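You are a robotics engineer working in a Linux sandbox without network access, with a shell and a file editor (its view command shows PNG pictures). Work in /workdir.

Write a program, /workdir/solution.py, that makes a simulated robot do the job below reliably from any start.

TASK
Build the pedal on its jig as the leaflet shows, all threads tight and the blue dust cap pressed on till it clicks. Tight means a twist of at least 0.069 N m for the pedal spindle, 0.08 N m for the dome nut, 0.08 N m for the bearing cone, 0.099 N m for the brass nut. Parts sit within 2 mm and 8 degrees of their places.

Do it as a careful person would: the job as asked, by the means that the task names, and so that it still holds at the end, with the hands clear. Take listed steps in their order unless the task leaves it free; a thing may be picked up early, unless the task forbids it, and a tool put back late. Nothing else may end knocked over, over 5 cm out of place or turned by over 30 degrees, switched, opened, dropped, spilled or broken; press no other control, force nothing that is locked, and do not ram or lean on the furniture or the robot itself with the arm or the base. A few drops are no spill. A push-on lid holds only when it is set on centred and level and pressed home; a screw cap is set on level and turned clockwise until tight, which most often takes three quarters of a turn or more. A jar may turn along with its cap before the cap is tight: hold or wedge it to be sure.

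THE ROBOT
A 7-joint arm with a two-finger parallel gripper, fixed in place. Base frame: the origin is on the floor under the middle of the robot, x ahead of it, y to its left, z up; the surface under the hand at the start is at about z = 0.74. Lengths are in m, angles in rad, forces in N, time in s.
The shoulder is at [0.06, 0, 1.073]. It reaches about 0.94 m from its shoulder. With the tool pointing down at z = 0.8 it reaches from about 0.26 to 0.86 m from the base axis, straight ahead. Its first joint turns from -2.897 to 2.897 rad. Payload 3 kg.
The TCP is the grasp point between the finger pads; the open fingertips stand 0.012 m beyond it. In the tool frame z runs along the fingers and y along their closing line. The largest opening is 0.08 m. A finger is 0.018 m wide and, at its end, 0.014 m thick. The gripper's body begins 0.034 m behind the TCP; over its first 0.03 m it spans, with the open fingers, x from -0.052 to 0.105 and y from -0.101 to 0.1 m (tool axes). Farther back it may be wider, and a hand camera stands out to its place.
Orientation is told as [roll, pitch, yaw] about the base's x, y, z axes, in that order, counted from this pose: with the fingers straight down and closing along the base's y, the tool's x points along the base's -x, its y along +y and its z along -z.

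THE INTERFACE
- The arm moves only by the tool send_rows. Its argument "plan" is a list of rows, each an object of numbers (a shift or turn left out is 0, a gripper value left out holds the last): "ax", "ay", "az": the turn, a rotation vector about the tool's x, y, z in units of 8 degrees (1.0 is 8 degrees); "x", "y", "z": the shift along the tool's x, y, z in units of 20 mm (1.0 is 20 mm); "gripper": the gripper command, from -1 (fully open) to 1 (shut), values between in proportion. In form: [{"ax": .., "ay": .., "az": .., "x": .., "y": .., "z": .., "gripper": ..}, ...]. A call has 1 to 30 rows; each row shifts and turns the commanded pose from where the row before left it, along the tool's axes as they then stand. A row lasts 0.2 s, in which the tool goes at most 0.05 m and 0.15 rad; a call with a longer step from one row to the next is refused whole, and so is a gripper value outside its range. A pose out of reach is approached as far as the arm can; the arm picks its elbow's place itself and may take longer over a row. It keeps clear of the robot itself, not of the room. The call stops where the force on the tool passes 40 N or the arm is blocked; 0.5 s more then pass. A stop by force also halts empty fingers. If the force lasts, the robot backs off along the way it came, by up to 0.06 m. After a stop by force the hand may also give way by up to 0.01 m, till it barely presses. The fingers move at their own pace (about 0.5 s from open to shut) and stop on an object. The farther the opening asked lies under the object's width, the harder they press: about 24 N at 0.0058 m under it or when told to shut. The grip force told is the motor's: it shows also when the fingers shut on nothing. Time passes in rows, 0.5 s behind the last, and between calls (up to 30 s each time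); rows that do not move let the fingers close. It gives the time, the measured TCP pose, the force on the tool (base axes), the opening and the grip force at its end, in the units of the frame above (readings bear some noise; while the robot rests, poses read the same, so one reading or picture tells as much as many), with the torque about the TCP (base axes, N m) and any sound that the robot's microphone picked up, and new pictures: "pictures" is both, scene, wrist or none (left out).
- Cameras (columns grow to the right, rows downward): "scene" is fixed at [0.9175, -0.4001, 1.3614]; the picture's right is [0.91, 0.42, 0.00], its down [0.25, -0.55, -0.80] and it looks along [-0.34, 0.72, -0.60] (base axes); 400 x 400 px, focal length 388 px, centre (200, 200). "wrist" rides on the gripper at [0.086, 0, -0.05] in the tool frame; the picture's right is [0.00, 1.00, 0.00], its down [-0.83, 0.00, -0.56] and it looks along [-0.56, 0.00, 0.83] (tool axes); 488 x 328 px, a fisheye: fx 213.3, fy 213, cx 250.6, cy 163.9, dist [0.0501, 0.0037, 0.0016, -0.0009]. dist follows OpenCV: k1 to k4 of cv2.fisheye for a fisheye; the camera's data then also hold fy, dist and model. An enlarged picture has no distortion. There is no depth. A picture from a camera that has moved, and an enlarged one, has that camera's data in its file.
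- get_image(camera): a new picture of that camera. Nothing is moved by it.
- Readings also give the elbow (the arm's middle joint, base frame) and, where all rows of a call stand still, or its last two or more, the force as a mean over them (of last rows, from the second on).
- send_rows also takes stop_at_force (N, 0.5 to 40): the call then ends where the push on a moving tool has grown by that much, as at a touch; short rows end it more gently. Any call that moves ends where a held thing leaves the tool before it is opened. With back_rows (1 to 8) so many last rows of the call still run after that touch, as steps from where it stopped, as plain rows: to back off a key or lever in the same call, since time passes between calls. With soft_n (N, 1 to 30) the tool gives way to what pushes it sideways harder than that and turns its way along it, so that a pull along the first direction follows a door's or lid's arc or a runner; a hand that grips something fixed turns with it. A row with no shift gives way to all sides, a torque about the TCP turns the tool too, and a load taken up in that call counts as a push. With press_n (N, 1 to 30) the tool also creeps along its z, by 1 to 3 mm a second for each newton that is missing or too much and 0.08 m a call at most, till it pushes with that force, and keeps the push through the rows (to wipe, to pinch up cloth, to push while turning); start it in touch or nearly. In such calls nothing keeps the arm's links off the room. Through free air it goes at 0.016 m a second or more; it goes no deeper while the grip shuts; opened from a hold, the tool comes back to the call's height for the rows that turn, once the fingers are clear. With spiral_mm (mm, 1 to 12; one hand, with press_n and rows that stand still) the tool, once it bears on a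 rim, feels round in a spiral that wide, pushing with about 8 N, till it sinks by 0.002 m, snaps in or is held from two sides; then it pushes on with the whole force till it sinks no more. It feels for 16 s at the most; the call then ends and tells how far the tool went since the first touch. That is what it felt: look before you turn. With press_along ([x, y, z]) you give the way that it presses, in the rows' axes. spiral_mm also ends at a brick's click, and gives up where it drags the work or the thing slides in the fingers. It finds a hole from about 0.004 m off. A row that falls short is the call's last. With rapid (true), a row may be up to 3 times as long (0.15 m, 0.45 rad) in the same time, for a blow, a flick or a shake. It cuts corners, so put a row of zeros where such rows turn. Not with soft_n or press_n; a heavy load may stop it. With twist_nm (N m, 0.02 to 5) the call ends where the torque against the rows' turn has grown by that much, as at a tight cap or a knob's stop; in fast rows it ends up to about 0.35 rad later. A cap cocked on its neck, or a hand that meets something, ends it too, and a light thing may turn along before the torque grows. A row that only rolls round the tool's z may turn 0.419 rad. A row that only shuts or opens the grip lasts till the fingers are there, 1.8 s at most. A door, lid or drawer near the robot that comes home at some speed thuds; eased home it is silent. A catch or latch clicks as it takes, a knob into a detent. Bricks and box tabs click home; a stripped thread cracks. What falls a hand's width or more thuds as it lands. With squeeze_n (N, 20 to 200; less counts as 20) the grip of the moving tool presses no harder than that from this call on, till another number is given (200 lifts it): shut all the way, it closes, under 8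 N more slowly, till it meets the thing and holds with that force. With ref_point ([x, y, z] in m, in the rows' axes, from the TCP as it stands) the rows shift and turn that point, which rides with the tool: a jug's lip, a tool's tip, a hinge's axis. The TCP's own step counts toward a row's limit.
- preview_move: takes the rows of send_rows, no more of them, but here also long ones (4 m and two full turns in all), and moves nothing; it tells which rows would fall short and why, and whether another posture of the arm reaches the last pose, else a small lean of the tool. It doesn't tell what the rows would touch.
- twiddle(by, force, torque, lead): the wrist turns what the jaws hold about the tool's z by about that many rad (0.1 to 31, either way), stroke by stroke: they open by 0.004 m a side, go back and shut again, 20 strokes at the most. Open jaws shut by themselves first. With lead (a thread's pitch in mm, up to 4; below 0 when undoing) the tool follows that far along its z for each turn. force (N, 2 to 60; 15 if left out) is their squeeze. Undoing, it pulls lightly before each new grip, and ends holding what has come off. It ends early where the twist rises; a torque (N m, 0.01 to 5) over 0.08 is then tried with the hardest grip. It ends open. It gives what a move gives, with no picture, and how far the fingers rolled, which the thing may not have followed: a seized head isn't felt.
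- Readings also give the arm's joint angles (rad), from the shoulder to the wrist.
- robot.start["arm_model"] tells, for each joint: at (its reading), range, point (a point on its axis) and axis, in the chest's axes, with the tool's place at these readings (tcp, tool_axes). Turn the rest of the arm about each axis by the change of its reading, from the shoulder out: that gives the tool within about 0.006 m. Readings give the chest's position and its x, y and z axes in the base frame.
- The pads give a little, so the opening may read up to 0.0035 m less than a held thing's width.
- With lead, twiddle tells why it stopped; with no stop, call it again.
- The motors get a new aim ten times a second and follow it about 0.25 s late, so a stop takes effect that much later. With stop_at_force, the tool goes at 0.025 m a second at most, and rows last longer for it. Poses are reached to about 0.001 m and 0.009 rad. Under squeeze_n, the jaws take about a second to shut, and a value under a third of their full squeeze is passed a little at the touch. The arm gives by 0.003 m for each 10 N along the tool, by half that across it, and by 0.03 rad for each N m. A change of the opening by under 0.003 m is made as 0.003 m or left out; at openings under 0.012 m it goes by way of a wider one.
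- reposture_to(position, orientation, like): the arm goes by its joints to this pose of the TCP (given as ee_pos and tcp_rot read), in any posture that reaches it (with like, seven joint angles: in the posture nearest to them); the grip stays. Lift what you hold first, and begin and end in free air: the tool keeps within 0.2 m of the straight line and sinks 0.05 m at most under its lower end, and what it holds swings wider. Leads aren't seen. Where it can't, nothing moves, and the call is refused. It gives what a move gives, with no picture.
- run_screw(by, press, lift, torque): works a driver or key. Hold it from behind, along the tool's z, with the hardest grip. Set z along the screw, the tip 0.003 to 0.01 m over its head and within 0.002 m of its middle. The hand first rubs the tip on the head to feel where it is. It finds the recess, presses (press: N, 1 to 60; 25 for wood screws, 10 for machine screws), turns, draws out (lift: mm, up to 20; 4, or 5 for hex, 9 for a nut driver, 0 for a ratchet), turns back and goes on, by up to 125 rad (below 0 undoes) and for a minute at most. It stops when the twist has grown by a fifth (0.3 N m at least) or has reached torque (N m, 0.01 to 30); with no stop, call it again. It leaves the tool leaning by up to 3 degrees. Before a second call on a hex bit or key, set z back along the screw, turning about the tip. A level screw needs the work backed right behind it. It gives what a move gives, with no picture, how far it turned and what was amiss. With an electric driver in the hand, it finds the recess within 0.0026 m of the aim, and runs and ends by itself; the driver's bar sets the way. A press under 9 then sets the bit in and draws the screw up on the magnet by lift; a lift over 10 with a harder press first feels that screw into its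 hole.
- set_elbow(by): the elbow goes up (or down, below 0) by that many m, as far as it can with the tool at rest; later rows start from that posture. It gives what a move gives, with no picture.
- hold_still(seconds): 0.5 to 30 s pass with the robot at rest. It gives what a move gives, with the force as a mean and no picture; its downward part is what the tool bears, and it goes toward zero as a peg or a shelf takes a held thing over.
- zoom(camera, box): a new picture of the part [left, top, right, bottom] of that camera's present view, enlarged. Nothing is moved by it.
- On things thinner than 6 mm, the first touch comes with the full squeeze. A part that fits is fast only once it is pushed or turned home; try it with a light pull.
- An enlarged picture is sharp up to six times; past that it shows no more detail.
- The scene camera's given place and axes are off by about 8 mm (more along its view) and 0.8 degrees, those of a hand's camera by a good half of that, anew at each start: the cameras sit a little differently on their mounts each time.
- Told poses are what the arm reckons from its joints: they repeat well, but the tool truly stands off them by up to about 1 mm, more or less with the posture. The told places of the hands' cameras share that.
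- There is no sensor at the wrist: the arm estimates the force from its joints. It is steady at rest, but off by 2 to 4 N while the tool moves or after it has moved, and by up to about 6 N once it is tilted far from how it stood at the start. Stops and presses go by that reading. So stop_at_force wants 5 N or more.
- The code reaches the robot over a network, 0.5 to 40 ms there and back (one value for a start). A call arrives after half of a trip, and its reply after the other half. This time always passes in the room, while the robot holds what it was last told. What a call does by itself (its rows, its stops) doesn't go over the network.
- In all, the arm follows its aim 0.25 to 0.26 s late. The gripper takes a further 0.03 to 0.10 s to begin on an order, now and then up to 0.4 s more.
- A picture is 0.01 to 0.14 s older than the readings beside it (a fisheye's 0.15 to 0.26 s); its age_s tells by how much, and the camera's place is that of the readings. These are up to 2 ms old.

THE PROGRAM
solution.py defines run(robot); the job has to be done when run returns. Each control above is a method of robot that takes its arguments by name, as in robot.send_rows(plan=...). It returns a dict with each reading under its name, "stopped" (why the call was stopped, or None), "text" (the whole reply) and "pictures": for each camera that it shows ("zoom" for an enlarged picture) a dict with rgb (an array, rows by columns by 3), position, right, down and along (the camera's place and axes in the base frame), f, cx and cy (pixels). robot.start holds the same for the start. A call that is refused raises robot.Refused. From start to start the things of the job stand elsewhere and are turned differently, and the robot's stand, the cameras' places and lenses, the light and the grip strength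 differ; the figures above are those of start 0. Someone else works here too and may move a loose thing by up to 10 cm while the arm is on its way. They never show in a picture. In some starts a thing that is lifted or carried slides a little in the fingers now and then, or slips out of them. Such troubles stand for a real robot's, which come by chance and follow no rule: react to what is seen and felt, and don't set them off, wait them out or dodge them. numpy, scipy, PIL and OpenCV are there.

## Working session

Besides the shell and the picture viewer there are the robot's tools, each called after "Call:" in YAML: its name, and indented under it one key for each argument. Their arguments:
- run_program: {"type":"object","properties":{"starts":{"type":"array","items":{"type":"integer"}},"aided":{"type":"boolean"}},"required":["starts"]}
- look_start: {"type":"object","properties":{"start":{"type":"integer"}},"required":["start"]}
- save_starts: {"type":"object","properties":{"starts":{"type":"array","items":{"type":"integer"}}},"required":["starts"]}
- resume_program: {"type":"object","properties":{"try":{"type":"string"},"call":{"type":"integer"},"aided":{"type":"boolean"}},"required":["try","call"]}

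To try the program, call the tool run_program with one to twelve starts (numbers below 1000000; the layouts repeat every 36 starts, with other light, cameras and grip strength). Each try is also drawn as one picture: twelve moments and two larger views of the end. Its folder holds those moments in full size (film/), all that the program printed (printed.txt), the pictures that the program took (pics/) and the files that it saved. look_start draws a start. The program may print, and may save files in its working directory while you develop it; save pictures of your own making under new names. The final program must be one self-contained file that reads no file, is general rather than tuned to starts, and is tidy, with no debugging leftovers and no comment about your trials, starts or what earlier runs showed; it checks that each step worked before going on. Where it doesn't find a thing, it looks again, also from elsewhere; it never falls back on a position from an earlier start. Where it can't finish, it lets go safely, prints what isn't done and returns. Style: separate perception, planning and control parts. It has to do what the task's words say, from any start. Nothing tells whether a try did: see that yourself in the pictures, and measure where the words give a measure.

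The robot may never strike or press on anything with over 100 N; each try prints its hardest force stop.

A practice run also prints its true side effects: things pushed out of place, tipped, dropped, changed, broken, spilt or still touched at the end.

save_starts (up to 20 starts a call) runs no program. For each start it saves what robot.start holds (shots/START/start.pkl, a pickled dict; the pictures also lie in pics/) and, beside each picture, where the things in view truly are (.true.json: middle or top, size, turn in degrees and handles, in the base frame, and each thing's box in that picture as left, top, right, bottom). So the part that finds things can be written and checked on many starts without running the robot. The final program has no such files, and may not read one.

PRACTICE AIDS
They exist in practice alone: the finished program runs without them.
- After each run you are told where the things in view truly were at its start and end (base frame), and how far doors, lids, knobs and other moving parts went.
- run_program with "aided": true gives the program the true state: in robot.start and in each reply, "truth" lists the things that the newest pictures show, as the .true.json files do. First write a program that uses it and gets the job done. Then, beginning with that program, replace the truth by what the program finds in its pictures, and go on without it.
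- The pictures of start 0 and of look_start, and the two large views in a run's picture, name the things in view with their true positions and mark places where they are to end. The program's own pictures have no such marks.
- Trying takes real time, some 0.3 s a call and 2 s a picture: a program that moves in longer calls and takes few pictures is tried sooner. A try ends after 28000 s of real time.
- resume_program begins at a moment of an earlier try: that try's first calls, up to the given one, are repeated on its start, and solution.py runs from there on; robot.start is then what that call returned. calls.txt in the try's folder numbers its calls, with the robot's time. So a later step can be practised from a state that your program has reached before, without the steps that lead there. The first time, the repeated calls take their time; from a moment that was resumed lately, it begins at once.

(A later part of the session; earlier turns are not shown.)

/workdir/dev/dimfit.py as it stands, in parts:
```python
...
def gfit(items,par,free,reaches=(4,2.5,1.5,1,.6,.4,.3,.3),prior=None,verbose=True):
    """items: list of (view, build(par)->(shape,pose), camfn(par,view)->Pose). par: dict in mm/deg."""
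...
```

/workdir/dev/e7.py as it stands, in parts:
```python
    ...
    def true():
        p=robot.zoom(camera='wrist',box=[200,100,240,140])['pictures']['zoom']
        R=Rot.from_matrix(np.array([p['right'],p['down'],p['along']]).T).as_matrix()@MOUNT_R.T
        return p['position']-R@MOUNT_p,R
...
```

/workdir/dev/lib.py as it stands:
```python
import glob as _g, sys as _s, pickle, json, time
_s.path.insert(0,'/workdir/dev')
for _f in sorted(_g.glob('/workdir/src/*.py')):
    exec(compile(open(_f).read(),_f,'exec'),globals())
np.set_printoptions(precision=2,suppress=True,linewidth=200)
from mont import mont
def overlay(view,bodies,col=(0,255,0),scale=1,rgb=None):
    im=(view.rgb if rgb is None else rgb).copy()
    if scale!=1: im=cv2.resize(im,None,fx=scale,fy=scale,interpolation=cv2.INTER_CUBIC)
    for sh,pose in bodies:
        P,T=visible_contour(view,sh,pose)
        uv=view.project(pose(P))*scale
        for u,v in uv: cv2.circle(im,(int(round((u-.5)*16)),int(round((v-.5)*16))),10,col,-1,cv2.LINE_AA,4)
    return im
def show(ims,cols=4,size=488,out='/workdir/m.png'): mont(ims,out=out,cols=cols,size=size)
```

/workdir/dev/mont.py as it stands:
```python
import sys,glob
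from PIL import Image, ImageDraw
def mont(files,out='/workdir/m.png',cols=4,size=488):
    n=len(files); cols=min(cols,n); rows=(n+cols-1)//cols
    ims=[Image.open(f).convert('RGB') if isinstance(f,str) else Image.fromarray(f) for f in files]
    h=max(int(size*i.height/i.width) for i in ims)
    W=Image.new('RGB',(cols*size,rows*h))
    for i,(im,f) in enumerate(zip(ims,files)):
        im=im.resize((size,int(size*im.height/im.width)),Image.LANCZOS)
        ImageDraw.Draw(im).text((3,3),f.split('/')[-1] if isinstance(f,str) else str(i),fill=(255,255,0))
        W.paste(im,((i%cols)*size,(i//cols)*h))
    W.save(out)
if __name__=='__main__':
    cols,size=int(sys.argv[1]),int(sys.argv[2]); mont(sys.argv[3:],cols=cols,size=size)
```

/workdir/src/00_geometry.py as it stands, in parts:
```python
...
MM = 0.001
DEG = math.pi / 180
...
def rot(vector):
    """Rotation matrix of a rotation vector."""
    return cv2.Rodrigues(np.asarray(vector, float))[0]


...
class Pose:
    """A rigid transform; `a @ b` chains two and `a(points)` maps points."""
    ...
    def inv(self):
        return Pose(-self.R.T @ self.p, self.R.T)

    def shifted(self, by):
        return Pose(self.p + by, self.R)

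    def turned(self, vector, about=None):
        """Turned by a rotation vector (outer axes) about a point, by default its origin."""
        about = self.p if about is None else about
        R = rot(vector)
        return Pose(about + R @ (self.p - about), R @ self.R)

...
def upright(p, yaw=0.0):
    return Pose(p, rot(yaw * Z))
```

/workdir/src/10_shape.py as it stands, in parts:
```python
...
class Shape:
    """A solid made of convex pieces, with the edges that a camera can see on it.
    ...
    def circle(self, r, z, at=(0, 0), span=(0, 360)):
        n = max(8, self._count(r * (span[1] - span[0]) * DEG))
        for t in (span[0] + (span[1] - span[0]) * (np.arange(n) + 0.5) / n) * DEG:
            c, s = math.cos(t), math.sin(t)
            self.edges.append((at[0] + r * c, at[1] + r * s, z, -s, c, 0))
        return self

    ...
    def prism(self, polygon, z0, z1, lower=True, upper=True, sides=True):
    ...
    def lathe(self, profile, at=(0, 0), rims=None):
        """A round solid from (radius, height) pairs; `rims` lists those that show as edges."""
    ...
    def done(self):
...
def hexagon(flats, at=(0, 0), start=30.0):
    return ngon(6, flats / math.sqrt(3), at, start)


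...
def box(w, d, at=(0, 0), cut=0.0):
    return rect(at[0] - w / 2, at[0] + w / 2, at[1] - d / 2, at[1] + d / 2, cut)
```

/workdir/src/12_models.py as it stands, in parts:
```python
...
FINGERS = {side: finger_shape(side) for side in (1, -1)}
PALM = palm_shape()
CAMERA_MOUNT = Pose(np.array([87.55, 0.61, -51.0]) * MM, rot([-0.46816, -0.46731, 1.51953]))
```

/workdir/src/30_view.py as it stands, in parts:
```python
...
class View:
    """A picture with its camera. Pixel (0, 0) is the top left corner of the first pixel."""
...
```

View /workdir/m.png

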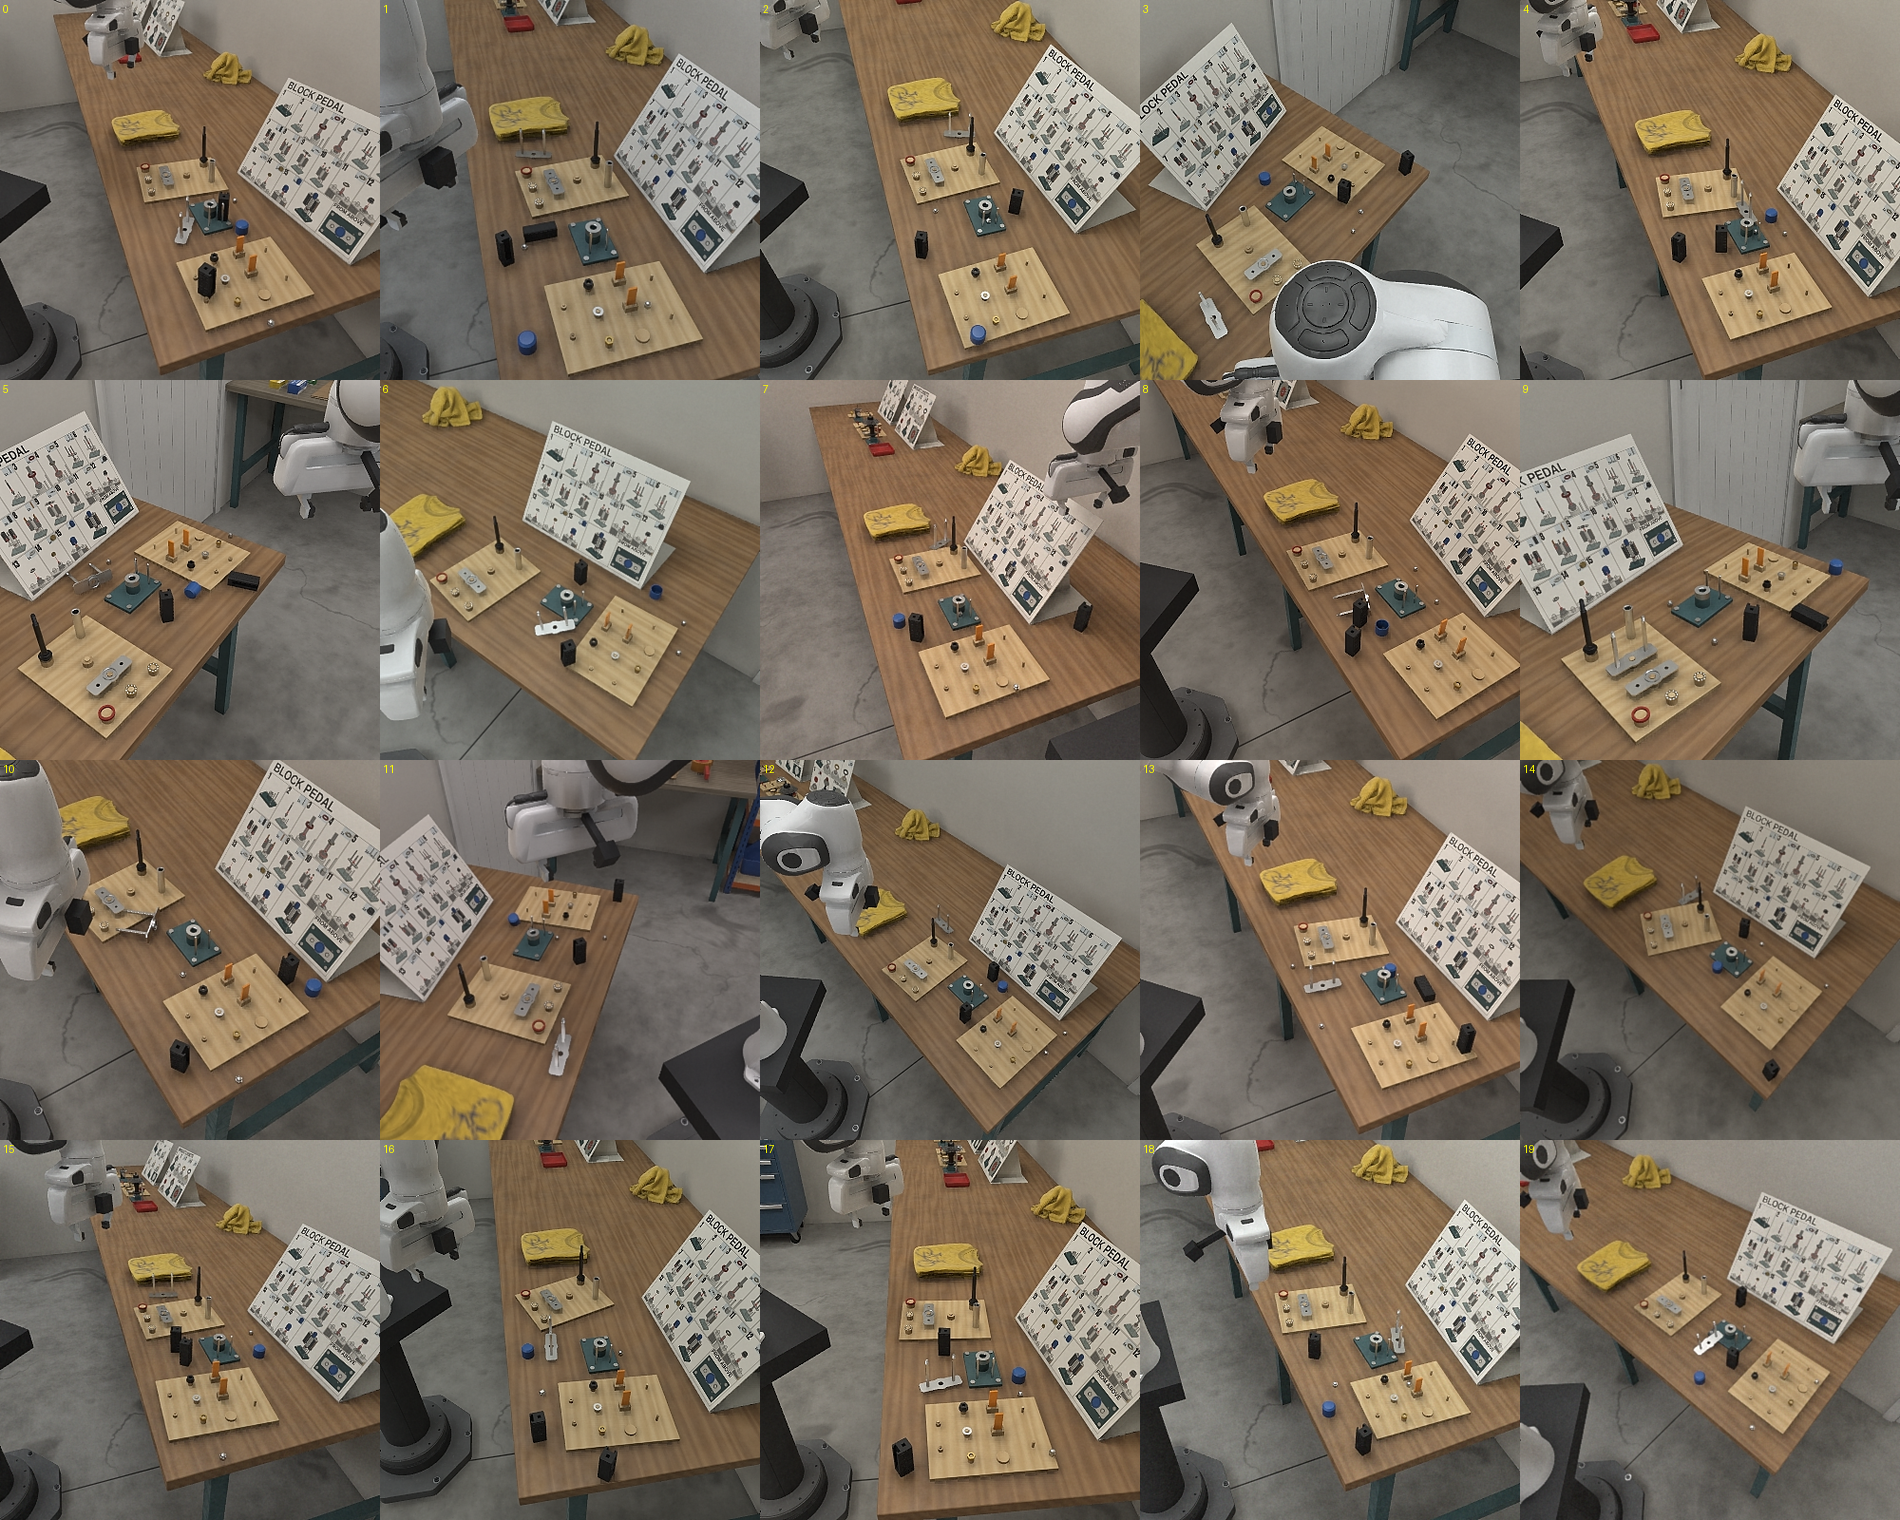

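View /workdir/m2.png

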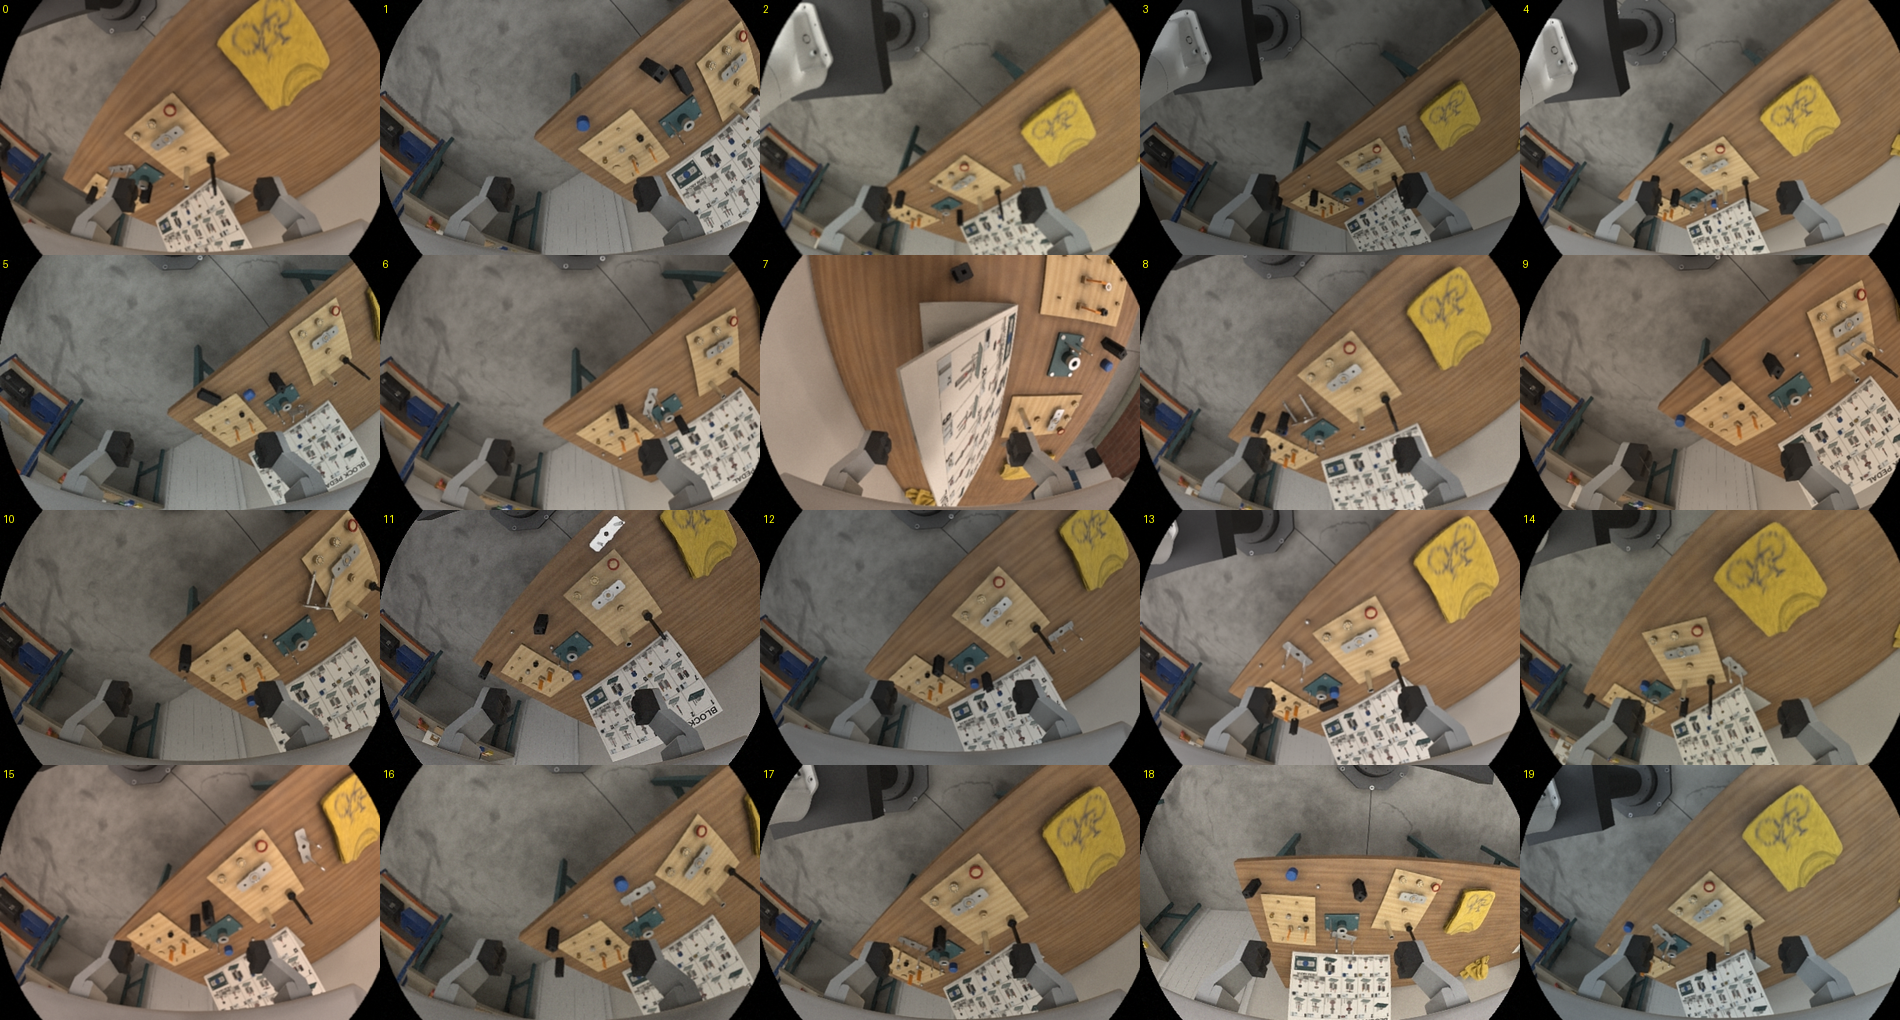

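```bash
cd /workdir; cat dev/dimfit.py; for r in 016_start53 017_start53 020_start53 021_start53; do echo $r; ls runs/$r/pics | grep png | tr '\n' ' '; echo; done; cat runs/021_start53/pics/$(ls runs/021_start53/pics | grep json | head -1)
```

```text
from lib import *
def loadlog(path):
    return pickle.load(open(path,'rb'))
def gfit(items,par,free,reaches=(4,2.5,1.5,1,.6,.4,.3,.3),prior=None,verbose=True):
    """items: list of (view, build(par)->(shape,pose), camfn(par,view)->Pose). par: dict in mm/deg."""
    par=dict(par); p0=dict(par)
    for reach in reaches:
        meas=[]
        cache={}
        def B(b,p,c):
            if b not in c: c[b]=b(p)
            return c[b]
        for view,build,cam in items:
            view.pose=cam(par,view); sh,pose=B(build,par,cache)
            eye=pose.inv()(view.pose.p); P,T=sh.contour(eye)
            ok=view.inside(view.project(pose(P)))&~sh.hides(P,eye)&~view.hidden(pose(P))
            idx=np.flatnonzero(ok)
            if len(idx)==0: meas.append(None); continue
            uv,n=image_normals(view,pose(P[idx]),T[idx]@pose.R.T); sc=view.scale(pose(sh.centre))*MM
            off,st=find_edges(view,uv,n,max(1.5,reach*sc))
            meas.append((idx,uv+off[:,None]*n,n,edge_weight(st),sc,len(P),eye))
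        def res(p):
            c={};out=[]
            for (view,build,cam),m in zip(items,meas):
                if m is None: continue
                sh,pose=B(build,p,c); P,T=sh.contour(m[6])
                if len(P)!=m[5]: return None
                out.append(((view.project(pose(P[m[0]]),cam(p,view))-m[1])*m[2]).sum(1)/m[4])
            return np.concatenate(out)
        r=res(par); w0=np.concatenate([m[3] for m in meas if m is not None]); J=[]
        for k in free:
            for e in (0.01,-0.01):
                q=dict(par); q[k]+=e; r2=res(q)
                if r2 is not None: break
            J.append((r2-r)/e)
        J=np.array(J).T; d=np.zeros(len(free))
        lam=np.array([(reach*0.5/(prior or {}).get(k,5.))**2*10 for k in free]); cur=np.array([par[k]-p0[k] for k in free])
        for it in range(8):
            e=r+J@d; w=w0/(1+(e/(reach*0.35))**2)**2
            H=J.T@(J*w[:,None])+np.diag(lam); d=-np.linalg.solve(H,J.T@(w*r)+lam*cur)
        for k,x in zip(free,d): par[k]+=x
    for view,build,cam in items: view.pose=cam(par,view)
    e=r+J@d; rms=np.sqrt((w*e*e).sum()/w.sum()); sd=np.sqrt(np.diag(np.linalg.inv(H)))*rms
    if verbose: print('rms %.3f inl %.2f |'%(rms,(w0*(abs(e)<0.2)).sum()/len(e)),' '.join('%s=%.2f(%.2f)'%(k,par[k],s) for k,s in zip(free,sd)))
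    return par
def camfn(p,view):
    return view.told@Pose(np.array([p['cx'],p['cy'],p['cz']])*MM,rot(np.array([p['rx'],p['ry'],p['rz']])*DEG))
CAM0=dict(cx=0,cy=0,cz=0,rx=0,ry=0,rz=0)
def tri(obs):
    A=np.zeros((3,3));b=np.zeros(3)
    for v,uv in obs:
        d=v.rays(uv); M=np.eye(3)-np.outer(d,d); A+=M; b+=M@v.pose.p
    return np.linalg.solve(A,b)
016_start53
000_scene.png 000_wrist.png 004_zoom.png 008_zoom.png 009_zoom.png 014_zoom.png 018_zoom.png 023_zoom.png 027_zoom.png 028_zoom.png 035_zoom.png 041_zoom.png 047_zoom.png 053_zoom.png 059_zoom.png 064_zoom.png 068_zoom.png 072_zoom.png 075_zoom.png 081_zoom.png 082_zoom.png 086_zoom.png 099_zoom.png 104_zoom.png 109_zoom.png 112_zoom.png 115_zoom.png 121_zoom.png 126_zoom.png 130_zoom.png 131_scene.png 132_zoom.png 139_zoom.png 143_zoom.png 149_zoom.png 152_zoom.png 155_zoom.png 161_zoom.png 166_zoom.png 169_zoom.png 170_zoom.png 179_zoom.png 183_zoom.png 188_zoom.png 191_zoom.png 194_zoom.png 200_zoom.png 205_zoom.png 208_zoom.png 209_zoom.png 217_zoom.png 221_zoom.png 226_zoom.png 230_zoom.png 233_zoom.png 238_zoom.png 243_zoom.png 247_zoom.png 248_zoom.png 254_zoom.png 259_zoom.png 266_zoom.png 270_zoom.png 275_zoom.png 278_zoom.png 281_zoom.png 287_zoom.png 290_zoom.png 295_zoom.png 301_zoom.png 306_zoom.png 312_zoom.png 315_zoom.png 318_zoom.png 323_zoom.png 326_zoom.png 331_zoom.png 334_zoom.png 339_zoom.png 345_zoom.png 351_zoom.png 355_zoom.png 
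017_start53
335_wrist.png 340_zoom.png 346_zoom.png 352_zoom.png 356_zoom.png 362_zoom.png 365_zoom.png 368_zoom.png 373_zoom.png 376_zoom.png 379_zoom.png 382_zoom.png 387_zoom.png 393_zoom.png 399_zoom.png 403_zoom.png 408_zoom.png 411_zoom.png 415_zoom.png 420_zoom.png 423_zoom.png 426_zoom.png 429_zoom.png 431_scene.png 432_zoom.png 437_zoom.png 442_zoom.png 448_zoom.png 452_zoom.png 457_zoom.png 460_zoom.png 464_zoom.png 469_zoom.png 474_zoom.png 477_zoom.png 479_zoom.png 
020_start53
482_wrist.png 488_zoom.png 492_zoom.png 497_zoom.png 500_zoom.png 503_zoom.png 509_zoom.png 514_zoom.png 520_zoom.png 525_zoom.png 531_zoom.png 538_zoom.png 544_zoom.png 551_zoom.png 555_zoom.png 560_zoom.png 568_zoom.png 572_zoom.png 577_zoom.png 580_zoom.png 583_zoom.png 588_zoom.png 595_zoom.png 600_zoom.png 605_zoom.png 611_zoom.png 617_zoom.png 624_zoom.png 630_zoom.png 634_zoom.png 639_zoom.png 641_scene.png 642_zoom.png 
021_start53
642_scene.png 643_wrist.png 650_zoom.png 654_zoom.png 659_zoom.png 662_zoom.png 665_zoom.png 671_zoom.png 678_zoom.png 686_zoom.png 690_zoom.png 695_zoom.png 698_zoom.png 701_zoom.png 706_zoom.png 711_zoom.png 722_zoom.png 732_zoom.png 737_zoom.png 741_zoom.png 745_zoom.png 749_zoom.png 753_zoom.png 757_zoom.png 765_zoom.png 769_zoom.png 774_zoom.png 777_zoom.png 780_zoom.png 785_zoom.png 792_zoom.png 799_zoom.png 803_zoom.png 808_zoom.png 811_zoom.png 815_zoom.png 820_zoom.png 825_zoom.png 835_zoom.png 844_zoom.png 848_zoom.png 852_zoom.png 856_zoom.png 860_zoom.png 862_scene.png 863_zoom.png 
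{"position": [0.8454, -0.2963, 1.4155], "right": [0.8671, 0.4981, 0.0], "down": [0.3231, -0.5624, -0.7611], "along": [-0.3791, 0.66, -0.6486], "f": 393.5, "cx": 200.0, "cy": 200.0, "age_s": 0.1}
```

```bash
cd /workdir; python3 dev/mont.py 4 488 runs/021_start53/pics/{650,654,659,665,765,769,774,780}_zoom.png runs/020_start53/pics/{488,492,497,503}_zoom.png runs/017_start53/pics/{352,356,362,368}_zoom.png
```

```text
(no output)
```

View /workdir/m.png

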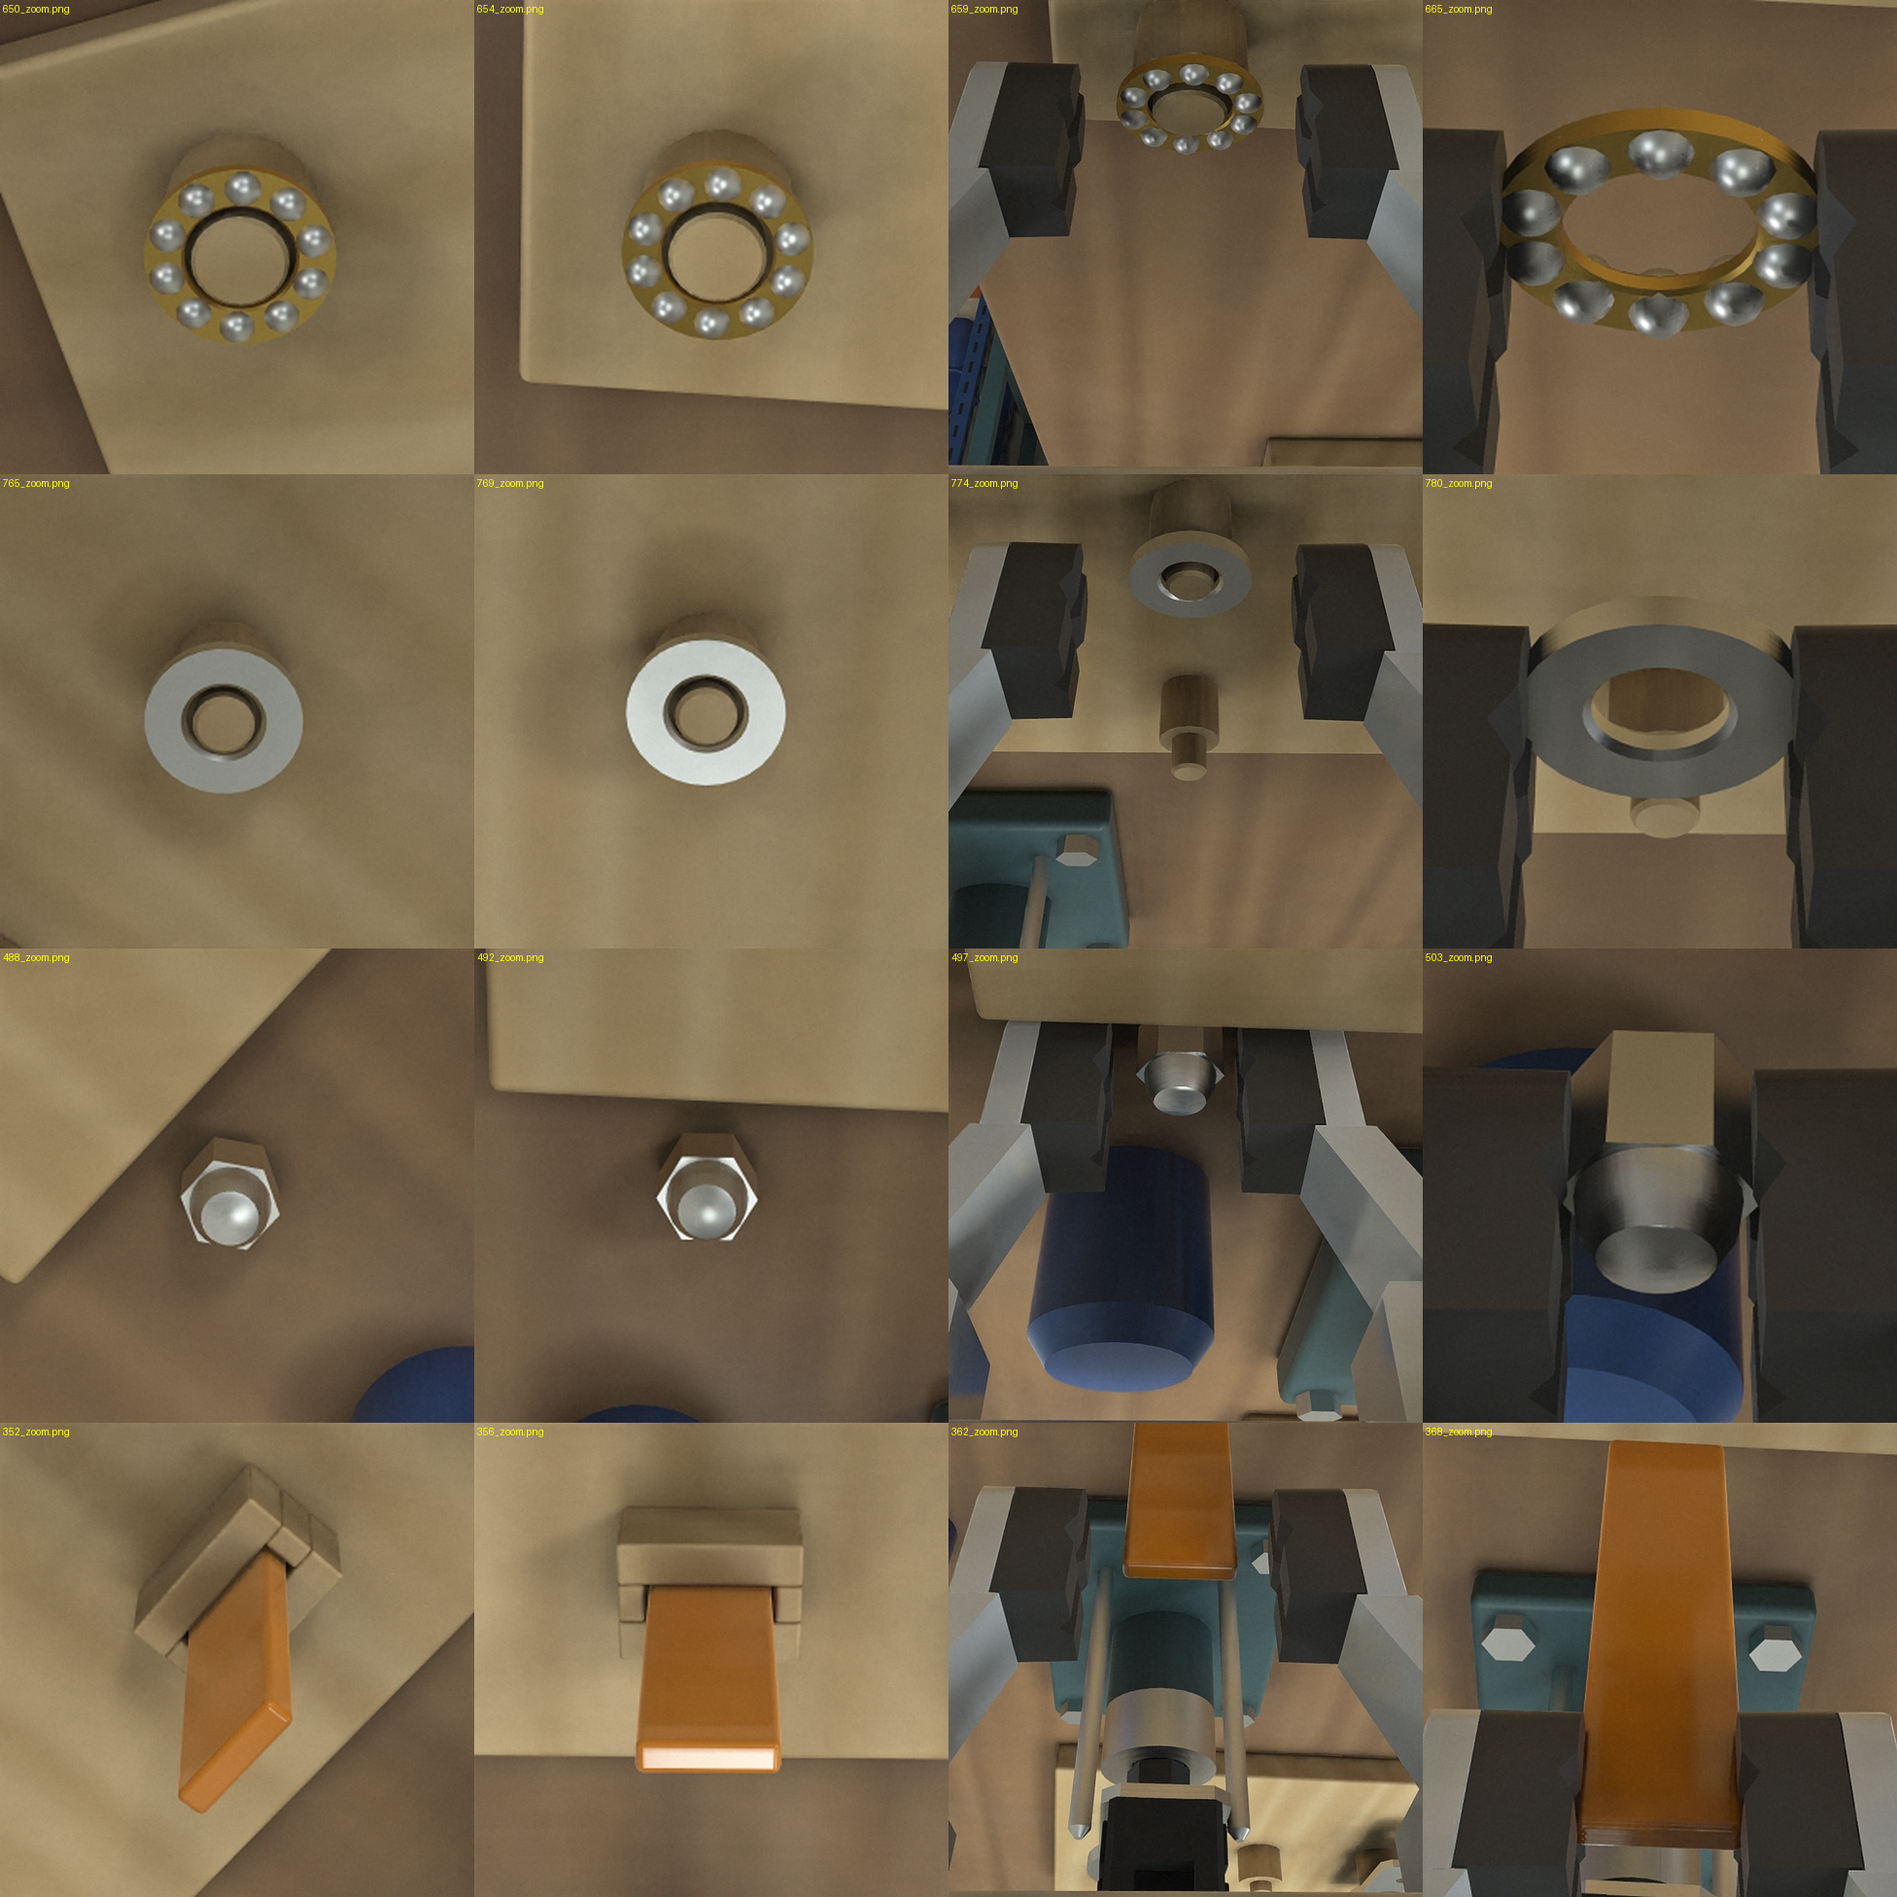

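```bash
cd /workdir; cat > dev/fit9.py <<'E'
from dimfit import *
val=pickle.load(open('/workdir/dev/cal53.pkl','rb'))[0]; CAM=Pose(val[:3],rot(val[3:6]))
def pic(run,n,w=80):
    b='/workdir/runs/%s_start53/pics/%03d_zoom'%(run,n); d=json.load(open(b+'.json')); d['rgb']=cv2.imread(b+'.png')[...,::-1]
    v=View(d); v.told=v.told@CAM; v.pose=v.told; back=(CAMERA_MOUNT@CAM).inv(); v.tool=v.pose@back
    v.hand=[(PALM,back)]+[(FINGERS[s],back@Pose(s*w*MM/2*Y)) for s in FINGERS]; return v
def do(name,W,shape,p,free,first=('x','y'),reaches=(3,2,1.5,1,.7,.5,.4,.3,.25,.2),held=()):
    """W static views; held: views in hand with own pose offsets"""
    it=[]; sl=[]; p=dict(p); pr={}
    def build(p): return shape(p).done(),upright(np.array([p['x'],p['y'],p['z']])*MM,p.get('a',0)*DEG)
    for i,v in enumerate(W):
        ks=['v%d%s'%(i,a) for a in 'xyz']; sl+=ks
        for k in ks: p[k]=0; pr[k]=0.2
        it.append((v,build,lambda p,v,ks=ks:v.told.shifted(np.array([p[k] for k in ks])*MM)))
    p=gfit(it,p,list(first),reaches=reaches[:4],verbose=False)
    for i,v in enumerate(held):
        ks=['h%d%s'%(i,a) for a in 'xyzuvw']; sl+=ks
        for k in ks: p[k]=0; pr[k]=0.4
        base=W[-1].told
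        it.append((v,build,lambda p,v,ks=ks:base.shifted(np.array([p[k] for k in ks[:3]])*MM).turned(np.array([p[k] for k in ks[3:]])*DEG,W[-1].tool.p)))
    for k in free.split(): pr.setdefault(k,1.0 if k!='a' else 8)
    p=gfit(it,p,['x','y']+free.split()+sl,reaches=reaches[3:],prior=pr,verbose=False)
    print(name,' '.join('%s=%.2f'%(k,p[k]) for k in ['x','y']+free.split()),'|',np.round([p[k] for k in sl],2))
    return [overlay(v,[build(p)]) for v in list(W)+list(held)]
if __name__=='__main__':
    ims=[]
    def cage(p): return Shape(.7).lathe([(p['ro'],p['z0']),(p['ro'],p['z1'])]).circle(p['ri'],p['z0']).circle(p['ri'],p['z1'])
    ims+=do('cage',[pic('021',650),pic('021',654),pic('021',659,33.5)],cage,dict(x=352,y=335,z=762,ro=10.75,ri=6.2,z0=1.25,z1=2.75),'ro ri z0 z1',held=[pic('021',662,21)])
    def washer(p): return Shape(.7).lathe([(p['ro'],0),(p['ro'],p['h'])]).circle(p['ri'],p['h'])
    ims+=do('washer',[pic('021',765),pic('021',769),pic('021',774,30)],washer,dict(x=668,y=173,z=762,ro=9,ri=4.8,h=2),'ro ri h',held=[pic('021',777,17.5)])
    def dome(p): return Shape(.6).prism(hexagon(p['af']),0,p['h1']).lathe([(p['r0'],p['h1']),(p['r1'],p['h1']+2.2),(p['r2'],p['h2'])],rims=(0,2))
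    ims+=do('dome',[pic('020',488),pic('020',492),pic('020',497,23)],dome,dict(x=689,y=337,z=740,a=15,af=11,h1=8,r0=5.3,r1=4.7,r2=3.4,h2=12.4),'a af h1 r0 r1 r2 h2',first=('x','y','a'),held=[pic('020',500,11)])
    def refl(p): return Shape(1).prism(box(p['t'],p['w']),0,p['h'])
    T=json.load(open('/workdir/shots/53/pics/000_scene.true.json'))['things']; print([(t['name'],t['centre'],t['yaw']) for t in T])
    r=[t for t in T if 'refl' in t['name']][0]
    ims+=do('refl',[pic('017',352),pic('017',356),pic('017',362,28)],refl,dict(x=r['centre'][0]*1e3,y=r['centre'][1]*1e3,z=750,a=r['yaw'],t=3.7,w=15.7,h=58),'a t w h',first=('x','y','a'),held=[pic('017',365,15.5)])
    show(ims,4,440)
E
cd dev; python3 fit9.py
```

```text
cage x=351.71 y=335.29 ro=10.83 ri=6.41 z0=1.42 z1=2.95 | [-0.06 -0.04 -0.02  0.08  0.13 -0.01 -0.02 -0.07  0.03 -0.01 -0.1  -0.04  0.08  0.05 -0.  ]
washer x=667.99 y=173.50 ro=9.01 ri=4.82 h=2.02 | [-0.04 -0.09 -0.05  0.2  -0.05 -0.1  -0.12  0.13  0.29 -0.17  0.05  0.26  0.03  0.04 -0.  ]
dome x=689.13 y=337.57 a=16.52 af=11.18 h1=7.71 r0=5.65 r1=4.73 r2=3.63 h2=11.69 | [-0.12 -0.08 -0.04  0.17 -0.06 -0.08 -0.01  0.12  0.18 -0.15  0.04  0.19 -0.01 -0.   -0.  ]
[('red seal ring', [0.272, 0.425, 0.766], -49.0), ('ball cage', [0.312, 0.38, 0.764], -49.0), ('ball cage', [0.352, 0.335, 0.764], -49.0), ('rod plate', [0.535, 0.25, 0.783], 57.0), ('pedal barrel', [0.471, 0.467, 0.785], -49.0), ('rubber block', [0.468, 0.342, 0.775], -144.0), ('amber reflector', [0.67, 0.257, 0.779], -45.0), ('rubber block', [0.622, 0.046, 0.775], -105.0), ('amber reflector', [0.711, 0.216, 0.779], -45.0), ('cup plate', [0.351, 0.415, 0.767], -49.0), ('cone washer', [0.668, 0.173, 0.763], -45.0), ('pedal spindle', [0.414, 0.53, 0.816], -49.0), ('dome nut', [0.817, 0.24, 0.756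], -150.0), ('dome nut', [0.689, 0.337, 0.746], -163.0), ('bearing cone', [0.627, 0.214, 0.766], -45.0), ('brass nut', [0.709, 0.132, 0.763], -45.0)]
refl x=669.55 y=256.70 a=-42.49 t=3.71 w=15.56 h=57.80 | [ 0.03  0.    0.   -0.04  0.01  0.01 -0.   -0.01  0.    0.04  0.   -0.04  0.09 -0.08  0.01]
```

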